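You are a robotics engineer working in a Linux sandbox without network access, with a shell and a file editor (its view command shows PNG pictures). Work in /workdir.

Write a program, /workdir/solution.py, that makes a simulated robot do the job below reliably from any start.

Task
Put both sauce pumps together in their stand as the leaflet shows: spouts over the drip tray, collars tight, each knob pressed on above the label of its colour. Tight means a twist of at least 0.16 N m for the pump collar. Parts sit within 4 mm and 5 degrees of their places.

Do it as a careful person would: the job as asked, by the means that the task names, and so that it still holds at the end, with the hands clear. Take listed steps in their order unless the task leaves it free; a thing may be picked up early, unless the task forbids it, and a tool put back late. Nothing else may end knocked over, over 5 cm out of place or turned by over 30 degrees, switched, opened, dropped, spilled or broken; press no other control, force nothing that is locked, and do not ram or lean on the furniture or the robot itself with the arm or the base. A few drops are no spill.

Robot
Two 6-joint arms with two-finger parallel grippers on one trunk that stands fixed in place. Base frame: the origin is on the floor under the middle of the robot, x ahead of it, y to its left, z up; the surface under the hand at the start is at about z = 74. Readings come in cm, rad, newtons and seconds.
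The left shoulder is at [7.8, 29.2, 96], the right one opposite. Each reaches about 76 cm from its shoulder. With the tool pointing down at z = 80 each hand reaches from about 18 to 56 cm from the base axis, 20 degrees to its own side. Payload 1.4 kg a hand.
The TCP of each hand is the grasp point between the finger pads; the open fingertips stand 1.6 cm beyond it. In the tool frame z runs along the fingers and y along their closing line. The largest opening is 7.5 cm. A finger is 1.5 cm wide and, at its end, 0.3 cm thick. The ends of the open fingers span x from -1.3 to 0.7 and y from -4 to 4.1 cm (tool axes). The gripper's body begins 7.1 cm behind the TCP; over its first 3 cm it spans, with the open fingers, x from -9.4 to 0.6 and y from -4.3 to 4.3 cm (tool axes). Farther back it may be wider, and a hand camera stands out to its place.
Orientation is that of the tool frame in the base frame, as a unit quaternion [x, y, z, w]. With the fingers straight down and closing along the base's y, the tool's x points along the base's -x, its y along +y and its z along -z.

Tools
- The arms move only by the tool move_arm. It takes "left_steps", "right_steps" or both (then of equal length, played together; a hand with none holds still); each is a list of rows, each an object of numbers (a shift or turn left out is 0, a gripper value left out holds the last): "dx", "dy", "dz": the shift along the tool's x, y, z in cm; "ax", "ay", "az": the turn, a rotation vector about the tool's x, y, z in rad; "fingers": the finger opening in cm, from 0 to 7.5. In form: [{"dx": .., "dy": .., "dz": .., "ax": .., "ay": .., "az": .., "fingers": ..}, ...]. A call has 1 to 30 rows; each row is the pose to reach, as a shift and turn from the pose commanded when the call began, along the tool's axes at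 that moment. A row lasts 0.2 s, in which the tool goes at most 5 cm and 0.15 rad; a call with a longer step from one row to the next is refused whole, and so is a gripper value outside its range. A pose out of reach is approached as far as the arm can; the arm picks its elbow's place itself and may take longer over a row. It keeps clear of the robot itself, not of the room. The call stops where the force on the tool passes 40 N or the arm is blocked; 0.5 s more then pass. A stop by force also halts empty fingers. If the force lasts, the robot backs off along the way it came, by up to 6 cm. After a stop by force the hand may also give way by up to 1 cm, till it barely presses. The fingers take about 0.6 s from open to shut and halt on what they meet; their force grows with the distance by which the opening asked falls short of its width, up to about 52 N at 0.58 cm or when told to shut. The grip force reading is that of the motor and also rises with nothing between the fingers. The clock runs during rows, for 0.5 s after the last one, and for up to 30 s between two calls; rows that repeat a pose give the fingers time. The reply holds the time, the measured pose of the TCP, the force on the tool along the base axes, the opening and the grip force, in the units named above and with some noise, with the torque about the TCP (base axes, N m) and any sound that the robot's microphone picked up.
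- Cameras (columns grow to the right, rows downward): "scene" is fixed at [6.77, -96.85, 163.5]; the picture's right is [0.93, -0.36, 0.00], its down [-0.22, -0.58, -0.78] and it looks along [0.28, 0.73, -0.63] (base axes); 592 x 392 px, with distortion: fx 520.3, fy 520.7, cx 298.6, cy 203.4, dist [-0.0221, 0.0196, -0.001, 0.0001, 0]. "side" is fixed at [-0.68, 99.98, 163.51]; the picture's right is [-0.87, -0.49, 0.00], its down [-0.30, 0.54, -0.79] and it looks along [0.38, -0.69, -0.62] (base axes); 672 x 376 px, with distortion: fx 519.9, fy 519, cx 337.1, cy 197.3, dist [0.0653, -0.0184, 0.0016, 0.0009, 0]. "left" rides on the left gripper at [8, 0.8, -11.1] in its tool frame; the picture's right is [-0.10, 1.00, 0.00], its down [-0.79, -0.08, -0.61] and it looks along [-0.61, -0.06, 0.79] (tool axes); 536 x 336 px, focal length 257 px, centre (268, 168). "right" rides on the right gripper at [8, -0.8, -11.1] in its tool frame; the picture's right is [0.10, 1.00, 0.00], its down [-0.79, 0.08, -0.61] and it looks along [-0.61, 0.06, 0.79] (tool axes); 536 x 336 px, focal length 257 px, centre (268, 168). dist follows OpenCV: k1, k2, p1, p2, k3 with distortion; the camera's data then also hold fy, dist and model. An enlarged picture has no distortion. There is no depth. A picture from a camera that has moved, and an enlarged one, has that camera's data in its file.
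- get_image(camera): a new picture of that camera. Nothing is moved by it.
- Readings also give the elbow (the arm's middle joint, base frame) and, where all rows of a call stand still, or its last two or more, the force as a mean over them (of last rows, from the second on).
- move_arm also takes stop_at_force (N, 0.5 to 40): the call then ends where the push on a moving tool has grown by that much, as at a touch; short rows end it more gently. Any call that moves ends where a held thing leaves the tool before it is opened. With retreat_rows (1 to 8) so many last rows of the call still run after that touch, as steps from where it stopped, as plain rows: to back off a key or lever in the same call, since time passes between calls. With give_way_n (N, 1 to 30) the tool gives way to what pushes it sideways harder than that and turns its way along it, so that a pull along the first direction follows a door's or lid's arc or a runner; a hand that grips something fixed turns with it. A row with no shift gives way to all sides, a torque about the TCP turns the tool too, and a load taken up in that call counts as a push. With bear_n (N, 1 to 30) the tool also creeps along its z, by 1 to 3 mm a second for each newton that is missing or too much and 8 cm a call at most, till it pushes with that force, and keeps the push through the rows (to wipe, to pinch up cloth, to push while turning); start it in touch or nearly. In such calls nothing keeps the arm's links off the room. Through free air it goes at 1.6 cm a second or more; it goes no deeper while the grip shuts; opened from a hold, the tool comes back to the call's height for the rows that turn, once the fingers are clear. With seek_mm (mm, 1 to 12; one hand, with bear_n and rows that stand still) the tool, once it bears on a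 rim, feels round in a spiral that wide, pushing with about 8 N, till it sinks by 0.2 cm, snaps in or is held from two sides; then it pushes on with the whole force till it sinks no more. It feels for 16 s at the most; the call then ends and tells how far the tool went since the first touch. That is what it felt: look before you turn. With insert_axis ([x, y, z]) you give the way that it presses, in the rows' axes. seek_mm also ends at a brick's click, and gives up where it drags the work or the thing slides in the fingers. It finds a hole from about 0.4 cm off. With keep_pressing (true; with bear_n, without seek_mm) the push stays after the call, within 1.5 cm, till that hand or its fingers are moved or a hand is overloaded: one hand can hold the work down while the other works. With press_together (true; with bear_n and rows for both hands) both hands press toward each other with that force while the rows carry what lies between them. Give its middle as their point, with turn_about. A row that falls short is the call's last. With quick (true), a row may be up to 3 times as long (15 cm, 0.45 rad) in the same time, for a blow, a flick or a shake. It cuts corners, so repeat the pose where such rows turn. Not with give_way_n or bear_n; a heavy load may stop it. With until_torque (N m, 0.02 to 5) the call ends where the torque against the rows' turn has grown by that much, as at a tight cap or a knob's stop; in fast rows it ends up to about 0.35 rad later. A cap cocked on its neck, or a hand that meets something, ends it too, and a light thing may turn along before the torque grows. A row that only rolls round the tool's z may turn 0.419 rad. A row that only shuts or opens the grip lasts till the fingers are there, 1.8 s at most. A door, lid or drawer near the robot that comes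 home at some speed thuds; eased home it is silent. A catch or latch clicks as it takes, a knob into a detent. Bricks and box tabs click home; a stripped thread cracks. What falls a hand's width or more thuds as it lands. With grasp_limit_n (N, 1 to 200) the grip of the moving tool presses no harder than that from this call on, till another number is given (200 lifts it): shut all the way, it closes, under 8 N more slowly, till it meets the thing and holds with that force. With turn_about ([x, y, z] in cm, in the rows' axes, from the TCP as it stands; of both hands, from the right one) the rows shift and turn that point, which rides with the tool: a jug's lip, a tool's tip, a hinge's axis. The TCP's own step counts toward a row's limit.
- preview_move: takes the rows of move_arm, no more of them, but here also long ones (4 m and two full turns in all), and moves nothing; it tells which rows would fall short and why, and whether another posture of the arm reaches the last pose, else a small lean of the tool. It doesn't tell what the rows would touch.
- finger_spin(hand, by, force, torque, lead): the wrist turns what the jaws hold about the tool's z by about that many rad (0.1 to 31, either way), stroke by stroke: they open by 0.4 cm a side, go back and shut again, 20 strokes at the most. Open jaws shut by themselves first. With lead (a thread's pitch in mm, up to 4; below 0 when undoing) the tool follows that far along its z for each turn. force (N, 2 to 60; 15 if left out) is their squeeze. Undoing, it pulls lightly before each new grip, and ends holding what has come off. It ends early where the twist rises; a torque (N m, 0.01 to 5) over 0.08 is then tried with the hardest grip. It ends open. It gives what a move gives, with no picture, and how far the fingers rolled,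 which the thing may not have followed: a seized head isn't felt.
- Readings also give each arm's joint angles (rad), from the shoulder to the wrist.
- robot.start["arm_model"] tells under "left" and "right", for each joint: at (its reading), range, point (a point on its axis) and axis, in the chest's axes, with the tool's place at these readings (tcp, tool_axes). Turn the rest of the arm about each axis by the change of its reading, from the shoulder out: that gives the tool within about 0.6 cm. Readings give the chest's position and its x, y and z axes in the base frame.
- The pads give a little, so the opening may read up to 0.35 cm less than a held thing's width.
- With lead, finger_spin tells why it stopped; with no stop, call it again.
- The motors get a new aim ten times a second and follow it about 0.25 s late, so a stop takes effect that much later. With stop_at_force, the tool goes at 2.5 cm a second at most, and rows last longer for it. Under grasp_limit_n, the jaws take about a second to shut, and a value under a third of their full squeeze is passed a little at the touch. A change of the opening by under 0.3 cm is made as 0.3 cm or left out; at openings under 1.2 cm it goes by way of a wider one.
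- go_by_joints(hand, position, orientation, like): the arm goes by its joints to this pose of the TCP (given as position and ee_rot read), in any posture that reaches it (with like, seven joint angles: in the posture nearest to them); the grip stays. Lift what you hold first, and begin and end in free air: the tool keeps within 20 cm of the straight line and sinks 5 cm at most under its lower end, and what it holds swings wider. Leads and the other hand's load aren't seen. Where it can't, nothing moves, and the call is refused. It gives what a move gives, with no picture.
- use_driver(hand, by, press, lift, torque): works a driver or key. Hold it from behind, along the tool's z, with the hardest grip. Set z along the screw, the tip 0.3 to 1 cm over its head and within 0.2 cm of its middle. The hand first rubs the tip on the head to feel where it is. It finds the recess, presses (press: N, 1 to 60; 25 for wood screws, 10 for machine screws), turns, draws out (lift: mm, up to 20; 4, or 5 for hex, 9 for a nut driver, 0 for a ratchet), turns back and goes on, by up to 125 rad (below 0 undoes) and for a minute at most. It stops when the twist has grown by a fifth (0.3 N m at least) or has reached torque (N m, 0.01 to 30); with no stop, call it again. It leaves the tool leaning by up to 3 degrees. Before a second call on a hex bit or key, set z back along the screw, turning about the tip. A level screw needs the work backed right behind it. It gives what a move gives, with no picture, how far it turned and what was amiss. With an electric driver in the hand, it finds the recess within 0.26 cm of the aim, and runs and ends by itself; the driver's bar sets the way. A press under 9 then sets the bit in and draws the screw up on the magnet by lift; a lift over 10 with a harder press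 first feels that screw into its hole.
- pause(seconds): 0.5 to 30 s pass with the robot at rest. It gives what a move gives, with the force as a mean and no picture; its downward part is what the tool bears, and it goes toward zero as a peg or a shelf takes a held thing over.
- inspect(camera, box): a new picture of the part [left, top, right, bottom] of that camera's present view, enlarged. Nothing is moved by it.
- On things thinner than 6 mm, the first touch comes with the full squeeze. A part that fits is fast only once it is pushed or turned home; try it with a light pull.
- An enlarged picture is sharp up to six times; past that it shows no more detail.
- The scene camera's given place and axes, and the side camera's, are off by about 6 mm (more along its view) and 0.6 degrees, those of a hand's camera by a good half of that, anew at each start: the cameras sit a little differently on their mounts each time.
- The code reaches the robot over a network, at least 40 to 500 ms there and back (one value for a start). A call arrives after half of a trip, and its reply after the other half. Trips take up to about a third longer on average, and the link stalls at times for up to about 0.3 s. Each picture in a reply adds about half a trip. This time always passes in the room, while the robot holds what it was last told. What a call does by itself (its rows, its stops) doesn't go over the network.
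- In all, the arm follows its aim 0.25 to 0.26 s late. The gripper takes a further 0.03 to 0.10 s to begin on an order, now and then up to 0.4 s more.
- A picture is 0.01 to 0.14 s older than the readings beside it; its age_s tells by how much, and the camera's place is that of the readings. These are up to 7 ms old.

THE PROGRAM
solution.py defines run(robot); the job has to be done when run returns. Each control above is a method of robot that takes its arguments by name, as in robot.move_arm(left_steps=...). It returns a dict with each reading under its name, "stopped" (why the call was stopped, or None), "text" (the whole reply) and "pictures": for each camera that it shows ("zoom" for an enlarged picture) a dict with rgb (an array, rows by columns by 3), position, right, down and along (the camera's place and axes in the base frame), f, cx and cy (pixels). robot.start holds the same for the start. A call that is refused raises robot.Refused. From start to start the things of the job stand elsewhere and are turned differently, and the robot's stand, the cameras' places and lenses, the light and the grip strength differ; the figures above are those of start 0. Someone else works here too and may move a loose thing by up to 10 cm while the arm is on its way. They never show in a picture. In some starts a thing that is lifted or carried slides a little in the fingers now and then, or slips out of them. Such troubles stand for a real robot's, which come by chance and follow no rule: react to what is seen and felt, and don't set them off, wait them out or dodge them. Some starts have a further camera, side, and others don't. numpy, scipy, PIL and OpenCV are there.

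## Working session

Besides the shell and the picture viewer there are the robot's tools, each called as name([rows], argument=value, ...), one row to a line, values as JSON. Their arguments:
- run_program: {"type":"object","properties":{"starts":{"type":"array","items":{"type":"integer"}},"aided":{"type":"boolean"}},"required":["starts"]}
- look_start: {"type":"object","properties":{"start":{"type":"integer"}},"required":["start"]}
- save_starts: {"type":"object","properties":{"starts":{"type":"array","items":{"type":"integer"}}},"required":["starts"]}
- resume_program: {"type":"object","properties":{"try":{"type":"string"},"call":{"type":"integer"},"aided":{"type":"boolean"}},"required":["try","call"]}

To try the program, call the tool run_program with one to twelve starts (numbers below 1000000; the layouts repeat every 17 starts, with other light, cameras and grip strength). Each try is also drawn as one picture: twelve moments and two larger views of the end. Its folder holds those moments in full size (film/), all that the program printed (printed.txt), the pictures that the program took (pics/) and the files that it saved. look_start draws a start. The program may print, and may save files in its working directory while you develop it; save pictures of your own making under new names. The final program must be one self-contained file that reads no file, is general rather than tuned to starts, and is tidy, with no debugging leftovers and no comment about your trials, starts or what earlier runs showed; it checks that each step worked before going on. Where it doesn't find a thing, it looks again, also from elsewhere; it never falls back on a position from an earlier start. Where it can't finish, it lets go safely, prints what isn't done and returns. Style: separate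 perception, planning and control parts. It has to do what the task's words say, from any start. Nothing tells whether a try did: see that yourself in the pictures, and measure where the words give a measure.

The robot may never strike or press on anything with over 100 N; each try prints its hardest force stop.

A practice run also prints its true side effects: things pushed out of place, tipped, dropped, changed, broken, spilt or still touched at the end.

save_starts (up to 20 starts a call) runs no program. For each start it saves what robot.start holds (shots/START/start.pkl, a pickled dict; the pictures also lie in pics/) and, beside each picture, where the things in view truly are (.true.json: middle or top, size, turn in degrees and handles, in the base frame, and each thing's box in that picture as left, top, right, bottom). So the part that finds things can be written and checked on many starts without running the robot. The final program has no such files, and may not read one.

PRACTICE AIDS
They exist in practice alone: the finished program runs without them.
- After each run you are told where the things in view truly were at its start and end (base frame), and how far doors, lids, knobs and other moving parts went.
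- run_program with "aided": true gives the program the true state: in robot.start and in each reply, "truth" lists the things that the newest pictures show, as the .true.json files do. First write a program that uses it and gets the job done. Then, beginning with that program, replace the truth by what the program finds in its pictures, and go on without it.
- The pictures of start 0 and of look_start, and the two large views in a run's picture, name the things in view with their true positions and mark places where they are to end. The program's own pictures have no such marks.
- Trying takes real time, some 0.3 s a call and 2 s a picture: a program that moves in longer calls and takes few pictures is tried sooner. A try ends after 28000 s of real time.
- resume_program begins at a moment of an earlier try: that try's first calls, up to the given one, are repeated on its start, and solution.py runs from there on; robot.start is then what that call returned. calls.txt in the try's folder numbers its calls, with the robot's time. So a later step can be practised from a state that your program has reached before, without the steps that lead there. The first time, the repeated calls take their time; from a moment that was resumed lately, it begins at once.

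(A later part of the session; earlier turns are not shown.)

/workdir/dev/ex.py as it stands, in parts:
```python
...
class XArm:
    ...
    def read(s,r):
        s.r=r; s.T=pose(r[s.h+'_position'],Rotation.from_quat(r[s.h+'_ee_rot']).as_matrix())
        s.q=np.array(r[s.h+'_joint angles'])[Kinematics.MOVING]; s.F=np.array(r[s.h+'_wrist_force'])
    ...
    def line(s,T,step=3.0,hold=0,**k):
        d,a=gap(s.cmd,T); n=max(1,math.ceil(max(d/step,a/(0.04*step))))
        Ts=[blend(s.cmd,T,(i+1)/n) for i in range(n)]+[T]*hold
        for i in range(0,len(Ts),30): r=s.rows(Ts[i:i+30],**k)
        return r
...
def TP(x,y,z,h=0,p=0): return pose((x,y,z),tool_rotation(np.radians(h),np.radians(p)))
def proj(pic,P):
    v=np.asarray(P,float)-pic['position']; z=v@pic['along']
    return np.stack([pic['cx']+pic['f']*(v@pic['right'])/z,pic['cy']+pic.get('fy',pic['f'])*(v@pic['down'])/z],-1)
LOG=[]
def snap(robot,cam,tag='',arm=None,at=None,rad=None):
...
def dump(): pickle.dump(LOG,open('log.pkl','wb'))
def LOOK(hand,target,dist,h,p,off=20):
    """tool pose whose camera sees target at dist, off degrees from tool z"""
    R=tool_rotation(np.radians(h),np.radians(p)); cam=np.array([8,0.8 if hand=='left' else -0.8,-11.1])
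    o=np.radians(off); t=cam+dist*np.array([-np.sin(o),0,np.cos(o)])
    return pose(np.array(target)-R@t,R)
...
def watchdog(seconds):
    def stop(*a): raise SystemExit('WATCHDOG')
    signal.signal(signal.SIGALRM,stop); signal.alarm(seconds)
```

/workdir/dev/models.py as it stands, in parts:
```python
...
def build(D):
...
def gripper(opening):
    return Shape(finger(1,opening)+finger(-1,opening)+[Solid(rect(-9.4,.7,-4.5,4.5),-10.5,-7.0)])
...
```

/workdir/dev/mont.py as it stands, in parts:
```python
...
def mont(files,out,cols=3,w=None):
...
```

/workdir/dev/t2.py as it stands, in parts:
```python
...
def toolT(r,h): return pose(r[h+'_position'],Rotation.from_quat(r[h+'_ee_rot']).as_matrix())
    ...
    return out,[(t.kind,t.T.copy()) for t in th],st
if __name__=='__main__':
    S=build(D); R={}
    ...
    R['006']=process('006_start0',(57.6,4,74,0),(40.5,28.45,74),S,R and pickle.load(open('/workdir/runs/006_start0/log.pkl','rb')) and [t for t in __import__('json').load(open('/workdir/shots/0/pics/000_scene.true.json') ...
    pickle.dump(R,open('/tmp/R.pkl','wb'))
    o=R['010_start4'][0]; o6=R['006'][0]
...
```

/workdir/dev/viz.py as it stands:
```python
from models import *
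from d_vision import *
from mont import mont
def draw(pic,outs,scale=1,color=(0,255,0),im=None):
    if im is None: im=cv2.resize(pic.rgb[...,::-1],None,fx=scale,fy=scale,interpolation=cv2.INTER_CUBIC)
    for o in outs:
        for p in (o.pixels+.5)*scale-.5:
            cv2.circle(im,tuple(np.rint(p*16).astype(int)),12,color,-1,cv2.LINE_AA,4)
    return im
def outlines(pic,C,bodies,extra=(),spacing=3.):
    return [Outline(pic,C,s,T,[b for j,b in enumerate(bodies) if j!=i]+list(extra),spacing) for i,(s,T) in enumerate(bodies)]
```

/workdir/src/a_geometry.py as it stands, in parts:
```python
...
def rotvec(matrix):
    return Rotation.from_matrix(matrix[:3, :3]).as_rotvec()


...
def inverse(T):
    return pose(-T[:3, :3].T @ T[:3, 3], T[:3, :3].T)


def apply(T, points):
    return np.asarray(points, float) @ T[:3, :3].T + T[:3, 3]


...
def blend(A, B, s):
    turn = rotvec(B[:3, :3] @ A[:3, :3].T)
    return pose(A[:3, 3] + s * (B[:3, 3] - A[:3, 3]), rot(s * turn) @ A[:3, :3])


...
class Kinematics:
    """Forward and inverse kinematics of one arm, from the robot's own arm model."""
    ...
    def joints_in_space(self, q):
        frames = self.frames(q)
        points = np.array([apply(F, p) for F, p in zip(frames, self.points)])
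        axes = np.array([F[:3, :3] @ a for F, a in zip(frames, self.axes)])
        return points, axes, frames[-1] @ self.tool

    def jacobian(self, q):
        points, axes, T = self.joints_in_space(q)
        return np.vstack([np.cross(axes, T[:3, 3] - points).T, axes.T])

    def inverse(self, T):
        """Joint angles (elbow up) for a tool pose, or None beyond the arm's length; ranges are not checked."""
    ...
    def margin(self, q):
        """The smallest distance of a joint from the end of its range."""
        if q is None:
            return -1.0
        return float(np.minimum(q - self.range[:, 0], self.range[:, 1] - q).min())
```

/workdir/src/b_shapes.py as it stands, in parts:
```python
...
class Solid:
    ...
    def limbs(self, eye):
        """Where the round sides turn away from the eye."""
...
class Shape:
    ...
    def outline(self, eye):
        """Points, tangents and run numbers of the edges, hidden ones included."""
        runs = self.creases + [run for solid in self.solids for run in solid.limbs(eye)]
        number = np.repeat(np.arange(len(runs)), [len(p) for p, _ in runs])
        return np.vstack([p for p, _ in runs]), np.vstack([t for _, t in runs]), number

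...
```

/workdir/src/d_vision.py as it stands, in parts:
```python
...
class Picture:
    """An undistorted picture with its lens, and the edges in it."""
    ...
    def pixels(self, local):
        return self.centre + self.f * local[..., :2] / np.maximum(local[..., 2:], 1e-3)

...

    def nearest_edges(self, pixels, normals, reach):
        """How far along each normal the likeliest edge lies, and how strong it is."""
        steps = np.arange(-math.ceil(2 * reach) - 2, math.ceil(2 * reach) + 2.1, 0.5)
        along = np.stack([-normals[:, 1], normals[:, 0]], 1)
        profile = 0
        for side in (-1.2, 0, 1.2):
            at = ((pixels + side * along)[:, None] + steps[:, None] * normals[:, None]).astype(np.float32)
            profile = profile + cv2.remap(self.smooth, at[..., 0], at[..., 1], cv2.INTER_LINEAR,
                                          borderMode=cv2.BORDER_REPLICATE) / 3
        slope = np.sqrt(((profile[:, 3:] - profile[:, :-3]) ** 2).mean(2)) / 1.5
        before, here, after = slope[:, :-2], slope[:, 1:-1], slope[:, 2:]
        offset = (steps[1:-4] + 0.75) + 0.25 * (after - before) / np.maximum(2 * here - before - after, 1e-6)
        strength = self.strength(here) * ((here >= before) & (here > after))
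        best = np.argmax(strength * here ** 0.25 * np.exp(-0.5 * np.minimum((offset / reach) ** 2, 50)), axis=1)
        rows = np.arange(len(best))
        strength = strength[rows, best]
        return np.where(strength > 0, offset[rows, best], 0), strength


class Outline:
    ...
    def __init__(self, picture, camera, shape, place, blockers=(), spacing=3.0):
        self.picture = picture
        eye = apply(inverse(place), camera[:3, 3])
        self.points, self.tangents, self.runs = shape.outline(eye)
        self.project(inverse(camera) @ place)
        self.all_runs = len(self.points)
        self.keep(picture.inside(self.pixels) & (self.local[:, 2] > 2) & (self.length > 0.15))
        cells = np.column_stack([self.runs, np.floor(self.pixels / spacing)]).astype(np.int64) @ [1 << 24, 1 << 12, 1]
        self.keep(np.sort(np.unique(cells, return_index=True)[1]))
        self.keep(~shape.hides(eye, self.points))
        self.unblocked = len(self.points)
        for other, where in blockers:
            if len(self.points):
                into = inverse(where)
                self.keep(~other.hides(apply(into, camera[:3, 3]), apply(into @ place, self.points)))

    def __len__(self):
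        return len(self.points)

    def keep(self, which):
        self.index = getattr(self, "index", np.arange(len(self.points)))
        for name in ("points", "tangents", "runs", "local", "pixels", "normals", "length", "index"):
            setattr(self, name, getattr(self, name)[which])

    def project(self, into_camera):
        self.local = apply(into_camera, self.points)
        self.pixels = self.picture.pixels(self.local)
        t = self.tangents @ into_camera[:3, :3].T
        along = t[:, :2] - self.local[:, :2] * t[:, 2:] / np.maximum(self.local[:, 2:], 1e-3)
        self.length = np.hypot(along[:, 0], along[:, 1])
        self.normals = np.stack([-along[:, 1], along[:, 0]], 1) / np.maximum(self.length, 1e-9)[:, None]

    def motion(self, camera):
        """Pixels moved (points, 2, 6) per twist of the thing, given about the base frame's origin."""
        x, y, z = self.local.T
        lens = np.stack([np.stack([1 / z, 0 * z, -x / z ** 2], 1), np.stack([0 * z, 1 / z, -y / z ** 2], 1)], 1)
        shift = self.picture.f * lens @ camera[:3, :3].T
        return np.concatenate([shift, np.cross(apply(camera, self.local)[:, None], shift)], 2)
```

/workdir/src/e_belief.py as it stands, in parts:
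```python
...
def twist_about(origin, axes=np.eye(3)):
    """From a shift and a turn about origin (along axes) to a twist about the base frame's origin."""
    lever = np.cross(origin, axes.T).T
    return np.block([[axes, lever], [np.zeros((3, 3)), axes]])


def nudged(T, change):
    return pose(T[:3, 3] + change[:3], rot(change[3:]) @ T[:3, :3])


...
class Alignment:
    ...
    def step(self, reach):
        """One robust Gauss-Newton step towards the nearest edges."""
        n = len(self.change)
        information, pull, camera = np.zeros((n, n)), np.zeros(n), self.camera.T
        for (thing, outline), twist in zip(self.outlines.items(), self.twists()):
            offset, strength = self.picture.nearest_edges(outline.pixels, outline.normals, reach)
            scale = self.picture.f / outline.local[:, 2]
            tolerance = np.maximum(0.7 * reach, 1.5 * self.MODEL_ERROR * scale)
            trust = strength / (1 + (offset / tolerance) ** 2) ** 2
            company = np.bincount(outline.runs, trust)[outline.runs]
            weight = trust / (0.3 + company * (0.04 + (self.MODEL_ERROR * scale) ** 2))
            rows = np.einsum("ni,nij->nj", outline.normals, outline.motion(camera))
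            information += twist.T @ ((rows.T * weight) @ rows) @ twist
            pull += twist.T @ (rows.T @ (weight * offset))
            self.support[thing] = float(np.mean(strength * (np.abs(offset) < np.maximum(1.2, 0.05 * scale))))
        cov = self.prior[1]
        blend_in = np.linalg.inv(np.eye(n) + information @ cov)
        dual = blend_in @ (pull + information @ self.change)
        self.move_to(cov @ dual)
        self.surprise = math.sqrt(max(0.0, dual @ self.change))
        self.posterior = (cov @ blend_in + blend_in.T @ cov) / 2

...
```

View /tmp/m.png

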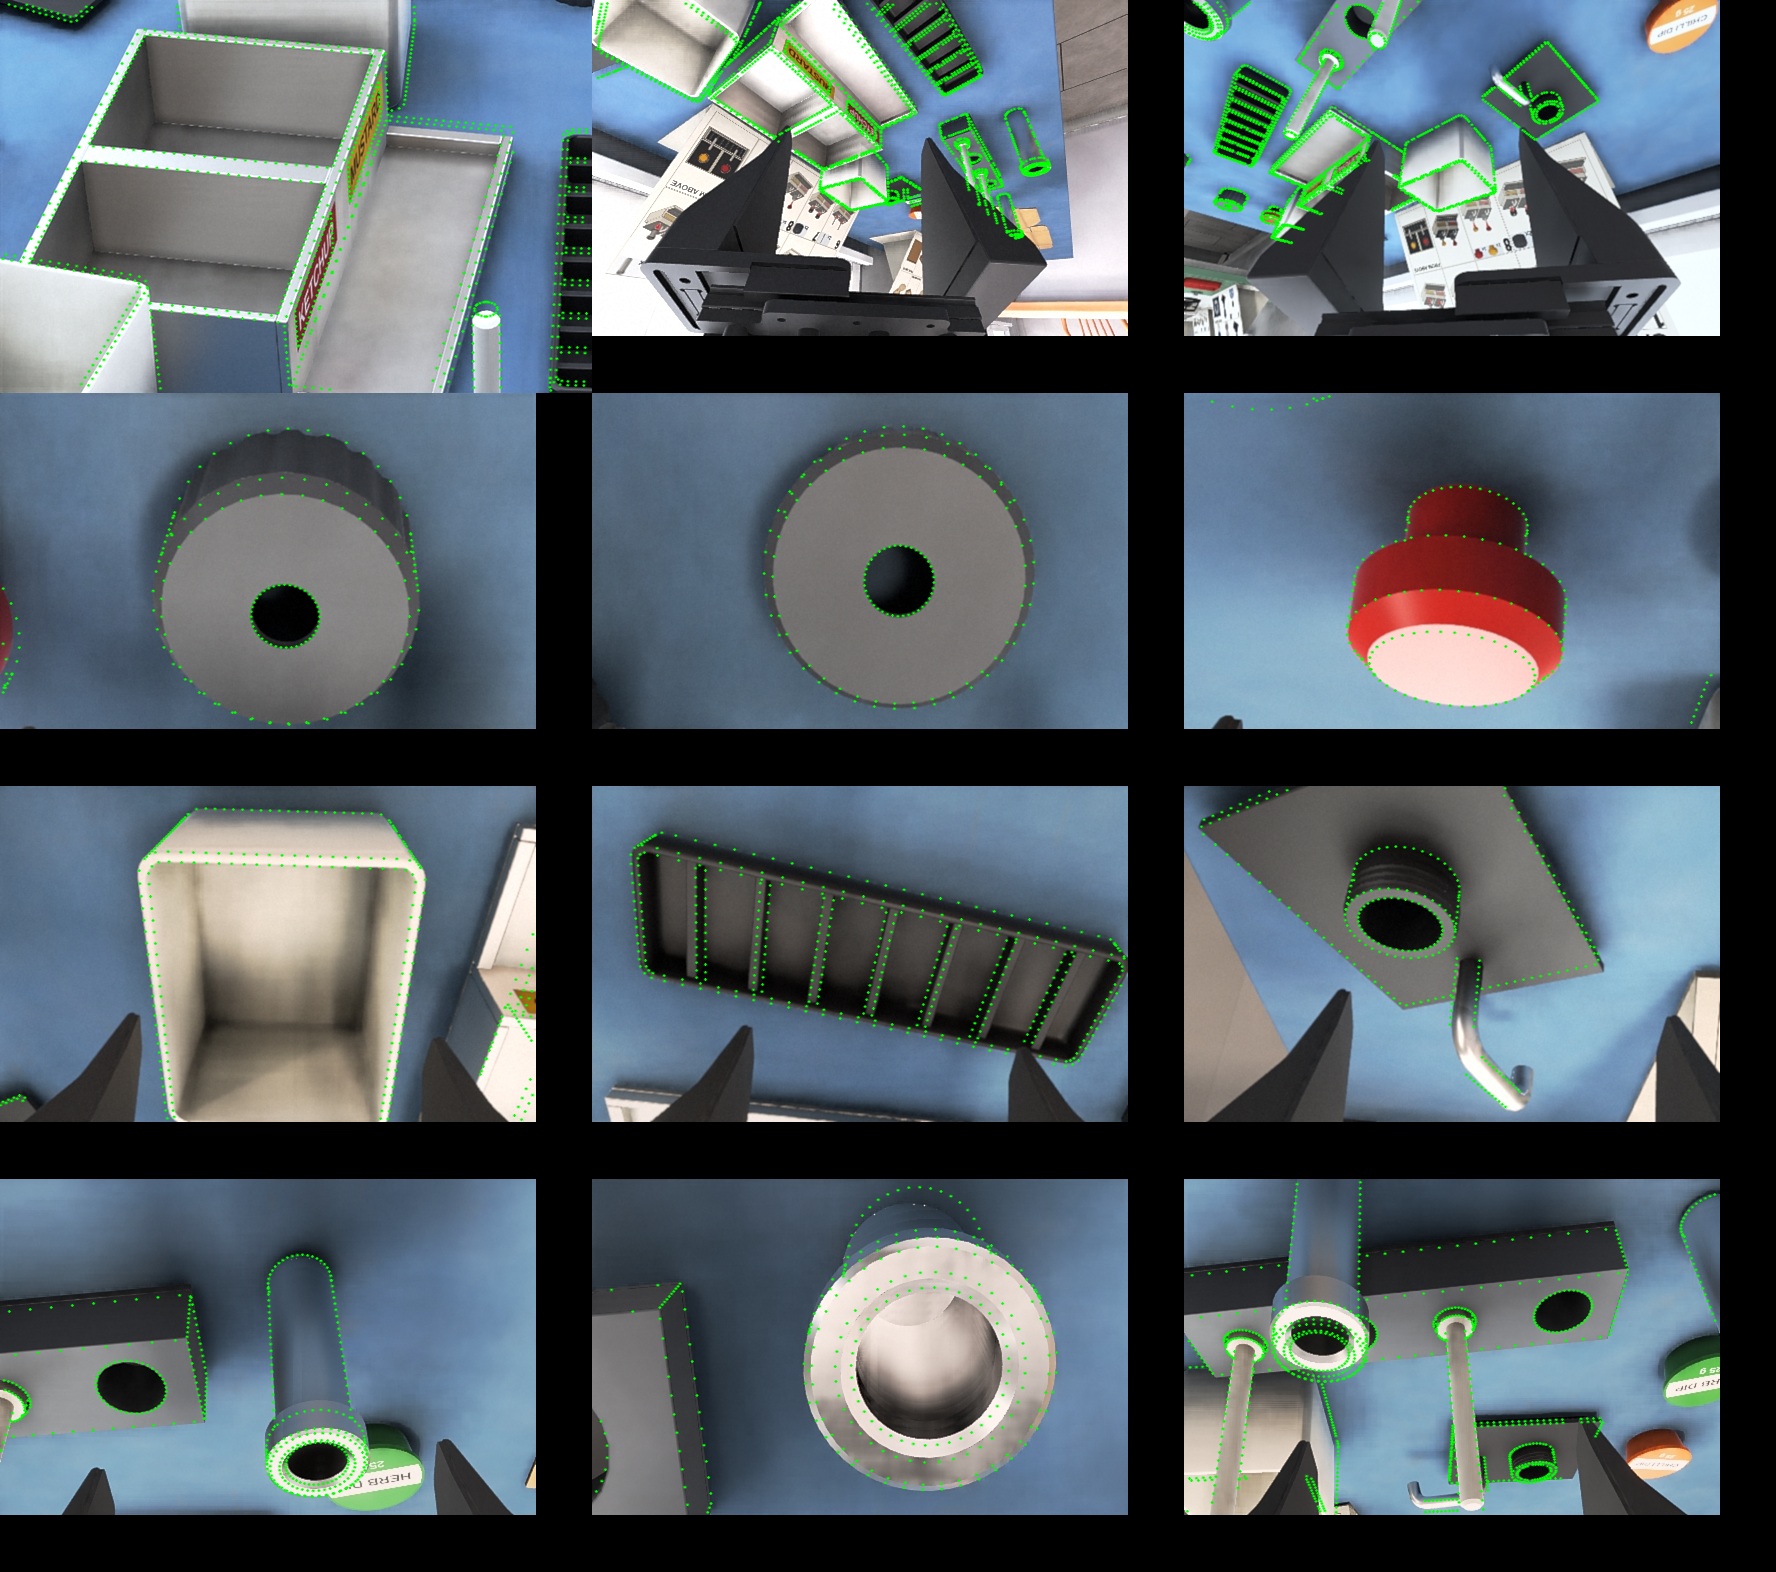

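```bash
cd /workdir/dev; cat > bundle.py <<'EOF'
import os; os.environ['OPENBLAS_NUM_THREADS']='1'
from t2 import *
import json
cv2.setNumThreads(1)
def bundle(views,bodies,D,sig,reaches,free=None):
    """views: dict(pic,C,sigC,C0,bodies=[ids],ex) ; bodies: id->dict(kind,T,T0,sig)"""
    keys=[k for k in D if free is None or k.startswith(free)]; D0=dict(D); nb={k:len(keys)+6*i for i,k in enumerate(bodies)}; n=len(keys)+6*len(bodies)
    for reach in reaches:
        S=build(D); SP={}
        for k in keys:
            Sp=build({**D,k:D[k]+1e-4})
            for kind in S:
                a,b=S[kind].outline(np.array([30,20,40.]))[0],Sp[kind].outline(np.array([30,20,40.]))[0]
                if a.shape==b.shape and np.abs(a-b).max()>1e-7: SP.setdefault(kind,[]).append((keys.index(k),Sp[kind]))
        H=np.zeros((n,n)); g=np.zeros(n); back=[]; sup={}
        for v in views:
            p=Picture(v['pic']); C=v['C']; B=[(S[bodies[i]['kind']],bodies[i]['T']) for i in v['bodies']]
            O=outlines(p,C,B,[(s,C@G) for s,G in v['ex']]); Hv=np.zeros((n+6,n+6)); gv=np.zeros(n+6); v['O']=O
            for i,o,(s,T) in zip(v['bodies'],O,B):
                if len(o)<6: continue
                sc=p.f/o.local[:,2]; rc=max(1.2,reach*np.median(sc))
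                off,st=p.nearest_edges(o.pixels,o.normals,min(rc,14)); tr=st/(1+(off/rc/.7)**2)**2
                w=tr/(.3+np.bincount(o.runs,tr)[o.runs]*(.1+(.012*sc)**2))
                rows=np.einsum('ni,nij->nj',o.normals,o.motion(C)); cols=list(range(nb[i],nb[i]+6))+list(range(n,n+6))
                J=[rows@twist_about(T[:3,3]),-rows@twist_about(C[:3,3])]; eye=apply(inverse(T),C[:3,3])
                for j,sp in SP.get(bodies[i]['kind'],[]):
                    P=sp.outline(eye)[0]
                    if len(P)!=o.all_runs: continue
                    J.append(((((P[o.index]-o.points)/1e-4)@T[:3,:3].T)*rows[:,:3]).sum(1)[:,None]); cols.append(j)
                J=np.hstack(J); Hv[np.ix_(cols,cols)]+=(J.T*w)@J; gv[cols]+=J.T@(w*off)
                sup.setdefault(bodies[i]['kind'],[]).append(np.mean(st*(abs(off)<np.maximum(.8,.03*sc))))
            e=np.r_[v['C0'][:3,3]-C[:3,3],rotvec(v['C0'][:3,:3]@C[:3,:3].T)]; W=1/np.square(v['sigC'])
            Hc=np.linalg.inv(Hv[n:,n:]+np.diag(W)); gc=gv[n:]+W*e; X=Hv[:n,n:]; v['cov']=Hc
            H+=Hv[:n,:n]-X@Hc@X.T; g+=gv[:n]-X@Hc@gc; back.append((Hc,gc,X))
        for j,k in enumerate(keys): s=sig.get(k,.3); H[j,j]+=1/s**2; g[j]+=(D0[k]-D[k])/s**2
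        for i,b in bodies.items():
            e=np.r_[b['T0'][:3,3]-b['T'][:3,3],rotvec(b['T0'][:3,:3]@b['T'][:3,:3].T)]; W=1/np.maximum(b['sig'],1e-5)**2; sl=slice(nb[i],nb[i]+6)
            H[sl,sl]+=np.diag(W); g[sl]+=W*e
        Ci=np.linalg.inv(H); x=Ci@g
        for j,k in enumerate(keys): D[k]+=x[j]
        for i,b in bodies.items(): b['T']=nudged(b['T'],x[nb[i]:nb[i]+6])
        for v,(Hc,gc,X) in zip(views,back): v['C']=nudged(v['C'],Hc@(gc-X.T@x))
        print(reach,{k:round(float(np.mean(s)),2) for k,s in sup.items()},flush=True)
    print(' '.join(f'{k}={D[k]:.2f}({100*Ci[j,j]**.5:.0f})' for j,k in enumerate(keys)))
if __name__=='__main__':
    R=pickle.load(open('/tmp/R.pkl','rb')); views=[]; bodies={}
    for run,(out,th,st) in R.items():
        for i,(k,T) in enumerate(th):
            s=[1,1,0,0,0,.03] if k=='stand' else [.3,.3,0,0,0,.003] if k=='rack' else [.03,.03,0,0,0,.006]
            bodies[run,i]=dict(kind=k,T=T,T0=T,sig=np.array(s))
        for o in out:
            views.append(dict(pic=o['e']['pic'],C=o['C'],C0=o['stated'],sigC=[1]*3+[.05]*3 if o['e']['r'] else [.6]*3+[.01]*3,bodies=[(run,i) for i in range(len(th))],ex=[(gripper(7.5),o['G'])] if o['e']['r'] else [],run=run,e=o['e']))
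    D.update(tr_s=2.45,st_lh=.9,rk_h=3.3,pl_z=2.9)
    sig=dict(jar_h=.03,br_h=.03,pl_h=.03,kn_h=.03,co_h=.03,tr_h=.03,jar_a=.03,jar_b=.03,lid_b=.03)
    bundle(views,bodies,D,sig,[.25,.25,.2,.15,.12,.1,.08,.06,.05,.05])
    pickle.dump((views,bodies,D,{r:R[r][2] for r in R}),open('/tmp/B.pkl','wb'))
    mont([draw(Picture(views[i]['pic']),views[i]['O']) for i in (2,54,106,107,108,109,110,111,112)],'/tmp/m.png',3)
EOF
time timeout 500 python3 bundle.py
```

```text
0.25 {'jar': 0.49, 'lid': 0.53, 'plunger': 0.58, 'barrel': 0.43, 'tray': 0.47, 'collar': 0.74, 'knob': 0.75, 'stand': 0.44, 'rack': 0.38}
0.25 {'jar': 0.56, 'lid': 0.57, 'plunger': 0.69, 'barrel': 0.47, 'tray': 0.55, 'collar': 0.77, 'knob': 0.8, 'stand': 0.48, 'rack': 0.55}
0.2 {'jar': 0.61, 'lid': 0.61, 'plunger': 0.74, 'barrel': 0.53, 'tray': 0.6, 'collar': 0.81, 'knob': 0.83, 'stand': 0.51, 'rack': 0.71}
0.15 {'jar': 0.63, 'lid': 0.67, 'plunger': 0.76, 'barrel': 0.59, 'tray': 0.63, 'collar': 0.82, 'knob': 0.83, 'stand': 0.53, 'rack': 0.76}
0.12 {'jar': 0.65, 'lid': 0.69, 'plunger': 0.77, 'barrel': 0.62, 'tray': 0.66, 'collar': 0.82, 'knob': 0.81, 'stand': 0.53, 'rack': 0.77}
0.1 {'jar': 0.65, 'lid': 0.68, 'plunger': 0.8, 'barrel': 0.64, 'tray': 0.69, 'collar': 0.83, 'knob': 0.82, 'stand': 0.55, 'rack': 0.78}
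0.08 {'jar': 0.66, 'lid': 0.66, 'plunger': 0.81, 'barrel': 0.66, 'tray': 0.7, 'collar': 0.83, 'knob': 0.82, 'stand': 0.57, 'rack': 0.78}
0.06 {'jar': 0.66, 'lid': 0.66, 'plunger': 0.82, 'barrel': 0.67, 'tray': 0.71, 'collar': 0.83, 'knob': 0.82, 'stand': 0.59, 'rack': 0.79}
0.05 {'jar': 0.66, 'lid': 0.66, 'plunger': 0.82, 'barrel': 0.68, 'tray': 0.71, 'collar': 0.83, 'knob': 0.82, 'stand': 0.61, 'rack': 0.79}
0.05 {'jar': 0.67, 'lid': 0.66, 'plunger': 0.81, 'barrel': 0.68, 'tray': 0.71, 'collar': 0.83, 'knob': 0.81, 'stand': 0.64, 'rack': 0.8}
st_a=5.89(0) st_b=10.48(0) st_h=5.34(0) st_ia=5.90(0) st_y0=0.66(0) st_y1=9.98(1) st_f=0.40(30) st_lx=-12.14(1) st_lh=1.01(1) st_li=-11.66(1) st_lb=10.39(1) lab_w=3.39(1) lab_z0=2.83(1) lab_z1=4.41(1) lab_y=5.33(1) jar_a=5.37(0) jar_b=4.38(0) jar_r=0.43(1) jar_h=8.04(0) jar_w=0.04(0) jar_a0=5.25(0) jar_b0=4.21(0) tr_a=2.58(0) tr_b=9.43(0) tr_r=0.49(1) tr_h=1.65(1) tr_w=0.17(0) tr_s=2.50(0) tr_rw=0.22(0) tr_rh=1.37(0) lid_a=5.66(0) lid_b=4.68(0) lid_z0=0.96(1) lid_z1=0.96(1) nk_x=1.21(0) nk_r=1.76(0) nk_i=1.28(0) nk_h=2.58(1) sp_x=-3.37(1) sp_r=0.43(0) sp_z=4.96(1) sp_x1=-8.90(30) sp_z1=3.80(30) sp_b=1.00(30) sp_zb=4.20(30) sp_x2=-8.20(30) br_r=1.29(0) br_R=1.69(0) br_z=9.86(1) br_h=9.94(1) br_i=0.95(0) br_c=1.16(0) br_t=1.69(0) pl_R=0.94(0) pl_z=3.27(1) pl_r=0.52(0) pl_h=13.16(1) pl_t=0.52(0) co_r=2.31(0) co_h=2.64(1) co_z=2.22(1) co_t=2.09(0) co_i=0.54(0) kn_r=1.11(0) kn_z=1.51(1) kn_R=1.89(0) kn_z2=2.49(1) kn_h=2.93(1) kn_t=1.51(0) rk_a=2.39(0) rk_b=11.00(0) rk_h=3.26(1) rk_r=1.03(0) rk_R=1.38(0)
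real	1m7.345s
user	1m5.816s
sys	0m1.492s
```

View /tmp/m.png

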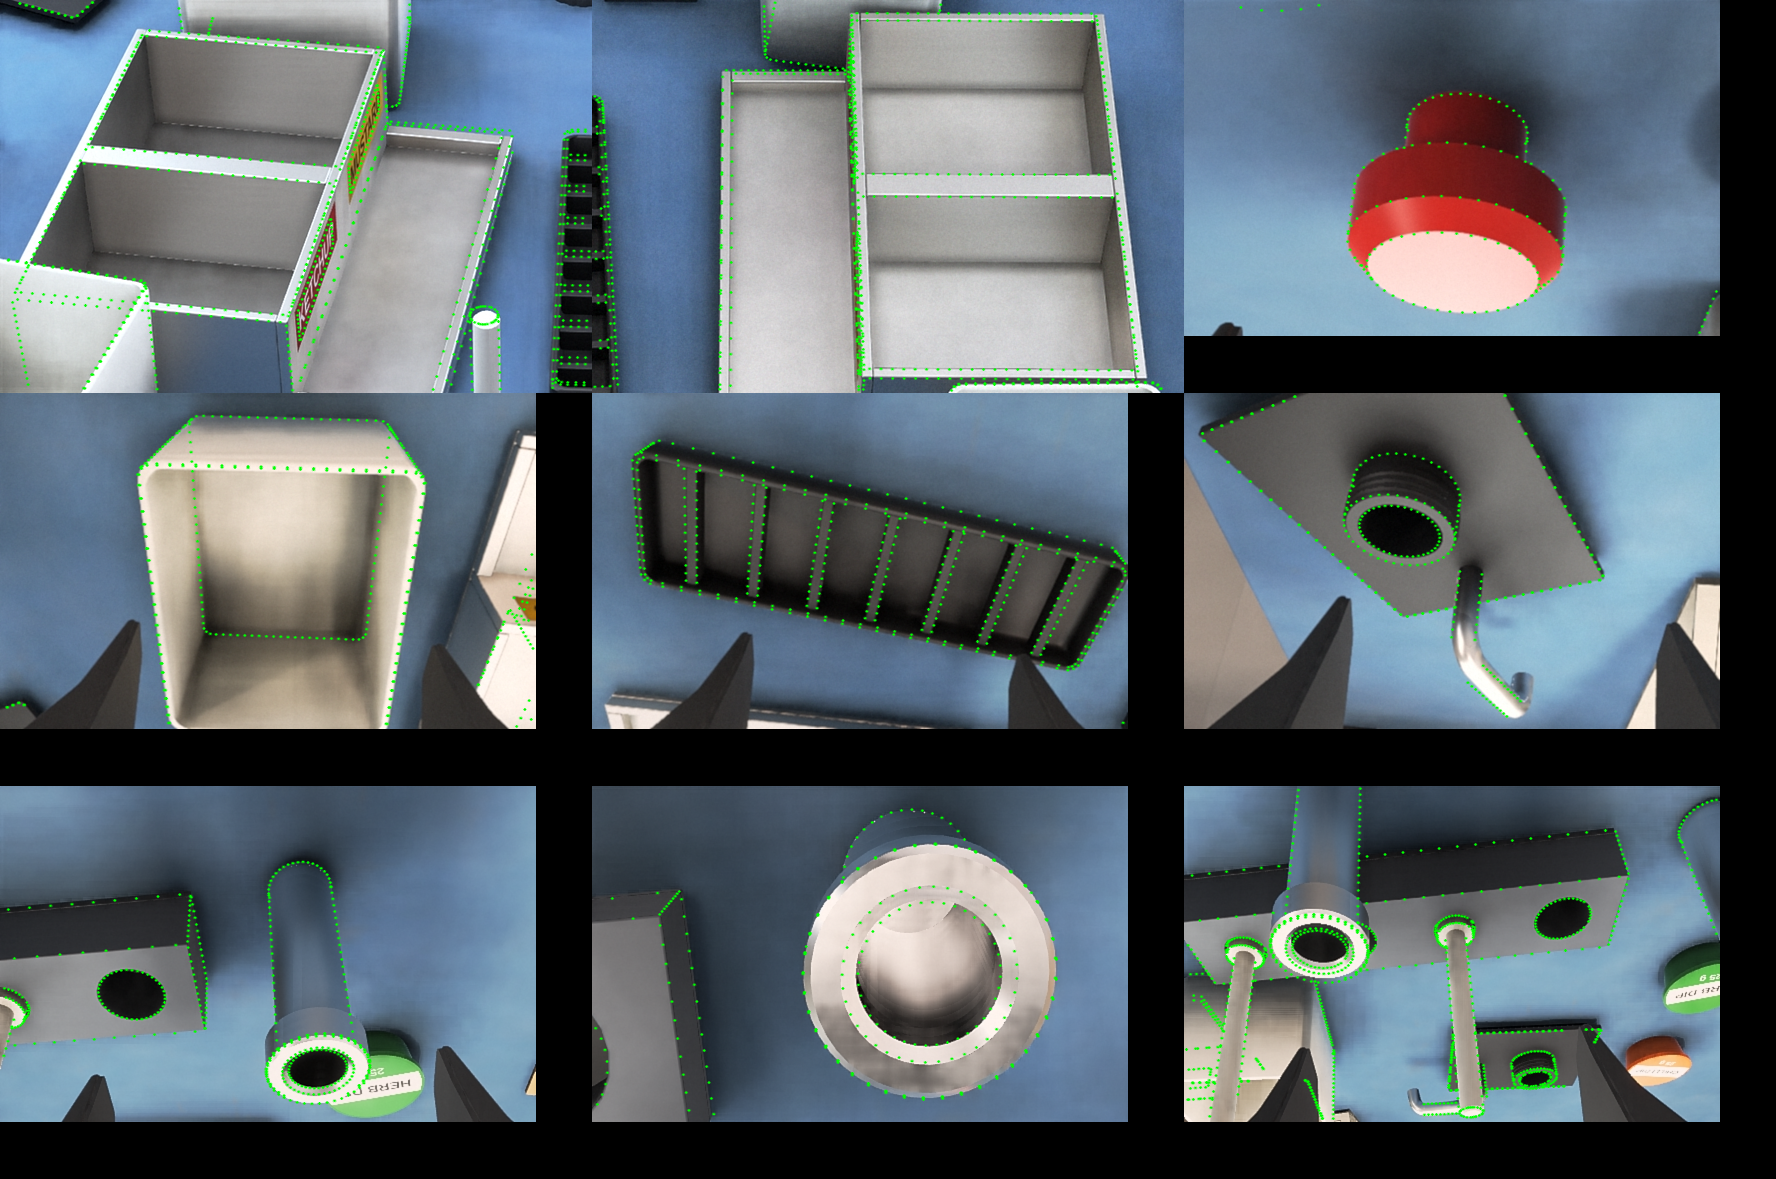

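```bash
cd /workdir/dev; cat > armerr.py <<'EOF'
import os; os.environ['OPENBLAS_NUM_THREADS']='1'
from t2 import *
views,bodies,D,ST=pickle.load(open('/tmp/B.pkl','rb'))
def grav(K,q):
    P,A,T=K.joints_in_space(q)
    com=[(P[1]+P[2])/2,P[2],(P[2]+P[3])/2,P[3],P[4],apply(T,[-4.4,0,-11])]; m=[.4,.6,.5,.4,.4,.9]; link=[1,1,2,2,3,5]
    return np.array([sum(mm*9.81*np.cross(c-P[j],-UP)@A[j]/100 for c,mm,l in zip(com,m,link) if l>=j) for j in range(6)])
for run in ('010_start4','010_start10'):
  st=ST[run]
  for h in ('right','left'):
    K=Kinematics(st['arm_model'][h],st['chest position'],st['chest axes']); V=[v for v in views if v['run']==run and v['e']['cam']==h]
    Q=np.array([np.array(v['e']['r'][h+'_joint angles'])[K.MOVING] for v in V]); G=np.array([grav(K,q) for q in Q])
    lag=np.array([K.inverse(v['e']['cmd'])-q for v,q in zip(V,Q)]); dirn=np.sign(np.diff(Q,axis=0,prepend=Q[:1]))
    Y=[];JJ=[];MM=[];EE=[]
    for v,q in zip(V,Q):
        T=toolT(v['e']['r'],h); Tt=v['C']@inverse(v['C0'])@T
        Y.append(np.r_[Tt[:3,3]-T[:3,3],rotvec(Tt[:3,:3]@T[:3,:3].T)]); JJ.append(K.jacobian(q))
        MM.append(np.linalg.solve(twist_about(T[:3,3]),twist_about(T[:3,3],T[:3,:3]))); EE.append(np.r_[T[:3,:3].T@Y[-1][:3],np.degrees(T[:3,:3].T@Y[-1][3:])])
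    Y=np.array(Y); EE=np.array(EE); w=np.array([1,1,1,30,30,30.])
    print(run,h,'tool-frame err mean',EE.mean(0),'sd',EE.std(0))
    def fit(name,f,show=False):
        A=np.vstack([f(i)*w[:,None] for i in range(len(V))]); y=(Y*w).ravel(); x=np.linalg.solve(A.T@A+1e-2*np.eye(A.shape[1]),A.T@y); r=(y-A@x).reshape(-1,6)/w
        print('  ',name,'res cm',r[:,:3].std(0),'deg',np.degrees(r[:,3:].std(0)))
        if show: print('      mount',x[:3],np.degrees(x[3:6]),'rest',np.degrees(x[6:]))
    fit('tool',lambda i:MM[i],1)
    fit('tool+off',lambda i:np.hstack([MM[i],JJ[i]]),1)
    fit('+flex',lambda i:np.hstack([MM[i],JJ[i],(JJ[i]*G[i])[:,1:]]),1)
    fit('+flex+sgn',lambda i:np.hstack([MM[i],JJ[i],(JJ[i]*G[i])[:,1:],(JJ[i]*np.tanh(G[i]*20))[:,3:]]))
    fit('+flex+dir',lambda i:np.hstack([MM[i],JJ[i],(JJ[i]*G[i])[:,1:],JJ[i]*dirn[i]]))
    fit('+flex+base',lambda i:np.hstack([MM[i],JJ[i],(JJ[i]*G[i])[:,1:],np.linalg.solve(twist_about(toolT(V[i]['e']['r'],h)[:3,3]),twist_about(K.base))]))
    fit('+flex+gain',lambda i:np.hstack([MM[i],JJ[i],(JJ[i]*G[i])[:,1:],JJ[i]*(Q[i]-Q.mean(0))]))
EOF
timeout 100 python3 armerr.py
```

```text
010_start4 right tool-frame err mean [-0.25  0.29 -0.08 -0.78 -1.83 -1.68] sd [0.21 0.14 0.13 1.07 1.01 0.46]
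   tool res cm [0.18 0.11 0.17] deg [0.81 1.16 0.16]
      mount [-0.25  0.29 -0.08] [-0.78 -1.83 -1.68] rest []
   tool+off res cm [0.06 0.12 0.19] deg [0.15 0.11 0.13]
      mount [ 0.04 -0.1   0.09] [ 0.39 -0.19 -4.04] rest [-0.35 -1.22  1.32 -1.82 -1.9   2.12]
   +flex res cm [0.06 0.12 0.11] deg [0.14 0.16 0.13]
      mount [-0.   -0.33  0.27] [ 0.24 -0.35 -6.69] rest [-0.27 -2.6   3.23 -1.91 -1.75  4.86  0.15 -0.39  1.02  1.25 -4.92]
   +flex+sgn res cm [0.06 0.12 0.1 ] deg [0.13 0.15 0.13]
   +flex+dir res cm [0.06 0.12 0.1 ] deg [0.13 0.15 0.1 ]
   +flex+base res cm [0.03 0.08 0.05] deg [0.08 0.07 0.12]
   +flex+gain res cm [0.06 0.1  0.1 ] deg [0.13 0.15 0.15]
010_start4 left tool-frame err mean [-0.28  0.3   0.86 -0.11  1.29 -2.71] sd [0.3  0.35 0.15 1.36 0.61 0.49]
   tool res cm [0.26 0.34 0.12] deg [1.34 0.4  0.14]
      mount [-0.28  0.3   0.86] [-0.11  1.29 -2.71] rest []
   tool+off res cm [0.09 0.15 0.13] deg [0.13 0.08 0.14]
      mount [-0.83  0.11  0.57] [ 0.  -0.4 -2.1] rest [-0.42  0.91 -0.4   1.77  0.1   0.15]
   +flex res cm [0.07 0.14 0.09] deg [0.12 0.09 0.14]
      mount [-0.75 -0.3   0.63] [-0.01 -0.25 -7.35] rest [-0.44  1.1  -6.25  2.11  0.1  -5.11 -0.02  1.07 -0.53 -1.45 -3.03]
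   +flex+sgn res cm [0.07 0.14 0.09] deg [0.12 0.09 0.14]
   +flex+dir res cm [0.06 0.1  0.08] deg [0.11 0.09 0.09]
   +flex+base res cm [0.03 0.08 0.03] deg [0.06 0.04 0.13]
   +flex+gain res cm [0.06 0.11 0.08] deg [0.12 0.09 0.15]
010_start10 right tool-frame err mean [ 0.24 -0.24 -0.45  1.47  0.68 -4.35] sd [0.08 0.13 0.07 0.53 1.11 0.2 ]
   tool res cm [0.08 0.13 0.08] deg [0.27 1.08 0.19]
      mount [ 0.24 -0.24 -0.45] [ 1.47  0.68 -4.35] rest []
   tool+off res cm [0.07 0.12 0.07] deg [0.15 0.07 0.11]
      mount [ 0.03 -0.13 -0.6 ] [ 0.2  -0.04 -2.33] rest [ 0.75  0.48 -0.28  0.66  1.89 -1.32]
   +flex res cm [0.07 0.11 0.06] deg [0.14 0.09 0.11]
      mount [ 0.07 -0.22 -0.57] [ 0.24  0.03 -3.51] rest [ 0.74  0.62 -2.34  0.76  1.85 -0.16 -0.01  0.36 -0.11 -0.59 -3.6 ]
   +flex+sgn res cm [0.07 0.11 0.06] deg [0.13 0.09 0.11]
   +flex+dir res cm [0.05 0.07 0.06] deg [0.14 0.09 0.07]
   +flex+base res cm [0.02 0.06 0.05] deg [0.07 0.07 0.12]
   +flex+gain res cm [0.05 0.07 0.05] deg [0.14 0.08 0.1 ]
010_start10 left tool-frame err mean [ 0.42  0.1  -0.37 -0.88 -0.24 -0.32] sd [0.07 0.06 0.08 0.5  1.01 0.14]
   tool res cm [0.06 0.07 0.08] deg [0.47 0.88 0.17]
      mount [ 0.42  0.1  -0.37] [-0.88 -0.24 -0.32] rest []
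   tool+off res cm [0.05 0.08 0.1 ] deg [0.13 0.07 0.14]
      mount [ 0.43 -0.18 -0.29] [ 0.19  0.1  -3.79] rest [ 0.62 -0.35  0.31 -0.29  1.67 -2.89]
   +flex res cm [0.04 0.08 0.05] deg [0.12 0.07 0.14]
      mount [ 0.39 -0.27 -0.22] [ 0.23  0.04 -4.88] rest [ 0.63 -0.88  3.   -0.53  1.7  -3.97  0.05 -0.51  0.85  0.77 -4.59]
   +flex+sgn res cm [0.04 0.08 0.05] deg [0.12 0.07 0.13]
   +flex+dir res cm [0.03 0.07 0.04] deg [0.12 0.06 0.07]
   +flex+base res cm [0.03 0.07 0.03] deg [0.06 0.04 0.13]
   +flex+gain res cm [0.04 0.08 0.04] deg [0.12 0.06 0.13]
```

```bash
cd /workdir
cat > solution.py <<'EOF'
import sys; print('numpy' in sys.modules); sys.path.insert(0,'/workdir/dev')
from ex import *
def run(robot):
    watchdog(500)
    R=XArm(robot,'right'); L=XArm(robot,'left')
    rng=np.random.default_rng(1)
    truth=[t for t in robot.start['truth'] if 'pizza' not in t['name'] and 'pot' not in t['name']]
    rack=np.mean([t['centre'] for t in truth if 'plunger' in t['name']],0)
    c=np.array([rack[0]+16.5,rack[1]-24,77])
    spots=[(np.array(t['centre']),max(t['size'])*.5+.8 if 'tray' not in t['name'] else 6) for t in truth]+[(c+[x,y,0],6) for x in (-7,2) for y in (-6,6)]
    def zooms(cam,A,p,group,most):
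        H,W=p['rgb'].shape[:2]; n=0
        for at,rad in sorted(spots,key=lambda s:np.linalg.norm(s[0]-p['position'])):
            d=(at-p['position'])@p['along']; u=proj(p,at); s=max(p['f']*rad/d,H/12)
            if d<5 or not(0<u[0]<W and 0<u[1]<(H*.55 if A else H)) or n>=most: continue
            s=min(s,H/3); u=np.clip(u,[s*W/H,s],[W-s*W/H,H-s])
            z=robot.inspect(camera=cam,box=[max(0.,u[0]-s*W/H),max(0.,u[1]-s),min(W,u[0]+s*W/H),min(H,u[1]+s)])['pictures']['zoom']
            LOG.append({**LOG[-1],'pic':z,'zoom':True}); n+=1
    R.line(TP(28,-42,100,0,10)); L.line(TP(28,42,100,0,10))
    for cam in ('scene','side'):
        p=snap(robot,cam,cam+'all',None,c+[-6,0,-2],30); zooms(cam,None,robot.start['pictures'][cam],cam,20)
    for o in (7.5,5,2.5,0):
        for A in (R,L):
            A.rows([A.cmd]*3,fingers=o)
            z=robot.inspect(camera=A.h,box=[140,100,396,260])['pictures']['zoom']
            LOG.append(dict(finger=z,cam=A.h,r={k:v for k,v in A.r.items() if k not in('pictures','text')})); cv2.imwrite(f'finger_{A.h}{o}.png',z['rgb'][...,::-1])
    for A in (R,L): A.rows([A.cmd]*3,fingers=7.5)
    for A,sg in ((R,-1),(L,1)):
        n=0
        for trial in range(600):
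            at=c+[rng.uniform(-18,6),sg*rng.uniform(-5,35),0]
            T=LOOK(A.h,at,rng.uniform(22,30),rng.uniform(-60,60)-sg*15,rng.uniform(-15,40),22)
            cam=apply(T,[8,0,-11.1]); low=92 if sg>0 else 88
            if A.K.margin(A.K.inverse(T))<0.08 or T[2,3]<low or cam[2]<low+1 or T[0,3]>c[0]+4 or T[0,3]<22 or sg*T[1,3]<-8: continue
            if not all(A.K.margin(A.K.inverse(blend(A.cmd,T,s)))>.02 for s in np.linspace(.1,1,12)): continue
            A.line(T,hold=2); p=snap(robot,A.h,f'{A.h}{n:02d}',A); zooms(A.h,A,p,n,5); n+=1
            if n==7: break
        A.line(TP(28,sg*42,100,0,10))
    R.line(TP(40,-8,98,0,0)); L.line(TP(40,12,98,-90,52))
    snap(robot,'left','gside',L); LOG[-1]['skip']=True; LOG[-1]['other']=R.T
    L.line(TP(30,40,100,0,10))
    LOG.append(dict(start={k:v for k,v in robot.start.items() if k!='pictures'}))
    dump()
EOF
python3 - <<'EOF'
import re
p='/workdir/src/b_shapes.py'; s=open(p).read()
s=s.replace('''        """Points, tangents and run numbers of the edges, hidden ones included."""
        runs = self.creases + [run for solid in self.solids for run in solid.limbs(eye)]
        number = np.repeat(np.arange(len(runs)), [len(p) for p, _ in runs])
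        return np.vstack([p for p, _ in runs]), np.vstack([t for _, t in runs]), number''','''        """Points, tangents, run numbers and spacing of the edges, hidden ones included."""
        runs = self.creases + [run for solid in self.solids for run in solid.limbs(eye)]
        number = np.repeat(np.arange(len(runs)), [len(p) for p, _ in runs])
        points = np.vstack([p for p, _ in runs])
        first = np.searchsorted(number, np.arange(len(runs)))
        spacing = np.linalg.norm(points[first + 1] - points[first], axis=1)
        return points, np.vstack([t for _, t in runs]), number, spacing[number]''')
open(p,'w').write(s)
p='/workdir/src/d_vision.py'; s=open(p).read()
s=s.replace("def nearest_edges(self, pixels, normals, reach):\n        \"\"\"How far along each normal the likeliest edge lies, and how strong it is.\"\"\"","def nearest_edges(self, pixels, normals, room, reach):\n        \"\"\"How far along each normal, within its room, the likeliest edge lies, and how strong it is.\"\"\"")
s=s.replace("strength = self.strength(here) * ((here >= before) & (here > after))","allowed = (offset > -room[:, :1]) & (offset < room[:, 1:])\n        strength = self.strength(here) * ((here >= before) & (here > after) & allowed)")
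s=s.replace("self.points, self.tangents, self.runs = shape.outline(eye)","self.points, self.tangents, self.runs, self.spacing = shape.outline(eye)")
s=s.replace('''        self.all_runs = len(self.points)
''','''        self.all_runs = len(self.points)
        self.index = np.arange(len(self.points))
''').replace('''        self.index = getattr(self, "index", np.arange(len(self.points)))
''','').replace('"runs", "local"','"runs", "spacing", "local"')
s=s.replace('''apply(into @ place, self.points)))

''','''apply(into @ place, self.points)))
        self.gaps = self.gaps_to_neighbours(spacing)

    def gaps_to_neighbours(self, least):
        """Pixels to the next edge that runs alongside, against and with each normal."""
        (u, v), (nu, nv) = self.pixels.T.astype(np.float32), self.normals.T.astype(np.float32)
        du, dv = u - u[:, None], v - v[:, None]
        parallel = nu * nu[:, None] + nv * nv[:, None]
        alongside = (np.abs(parallel) > 0.8) & (self.runs != self.runs[:, None])
        parallel = np.where(alongside, parallel, 1)
        across = (du * nu + dv * nv) / parallel
        span = np.maximum(least, 0.6 * self.spacing * self.length * self.picture.f / self.local[:, 2])
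        alongside &= np.abs((dv * nu[:, None] - du * nv[:, None]) / parallel) < span
        alongside &= np.abs(across) > 0.4
        return np.column_stack([np.where(alongside & (s * across > 0), s * across, 99).min(1, initial=99) for s in (-1, 1)])

    def match(self, reach):
        """Offsets to the picture's edges, their strength, and the doubt from edges too close to tell apart."""
        offset, strength = self.picture.nearest_edges(self.pixels, self.normals, np.maximum(0.55 * self.gaps, 1.0), reach)
        crowding = self.gaps.min(1)
        return offset, strength, np.where(crowding < 4, 0.5 * np.minimum(crowding, 4.5 - crowding), 0)

''')
open(p,'w').write(s)
p='/workdir/src/e_belief.py'; s=open(p).read()
s=s.replace("offset, strength = self.picture.nearest_edges(outline.pixels, outline.normals, reach)","offset, strength, doubt = outline.match(reach)").replace("(0.04 + (self.MODEL","(0.04 + doubt ** 2 + (self.MODEL")
open(p,'w').write(s)
p='/workdir/dev/bundle.py'; s=open(p).read()
s=s.replace("off,st=p.nearest_edges(o.pixels,o.normals,min(rc,14))","off,st,db=o.match(min(rc,14))").replace("(.1+(.012*sc)**2)","(.1+4*db**2+(.012*sc)**2)")
open(p,'w').write(s)
EOF
```

```text
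(no output)
```

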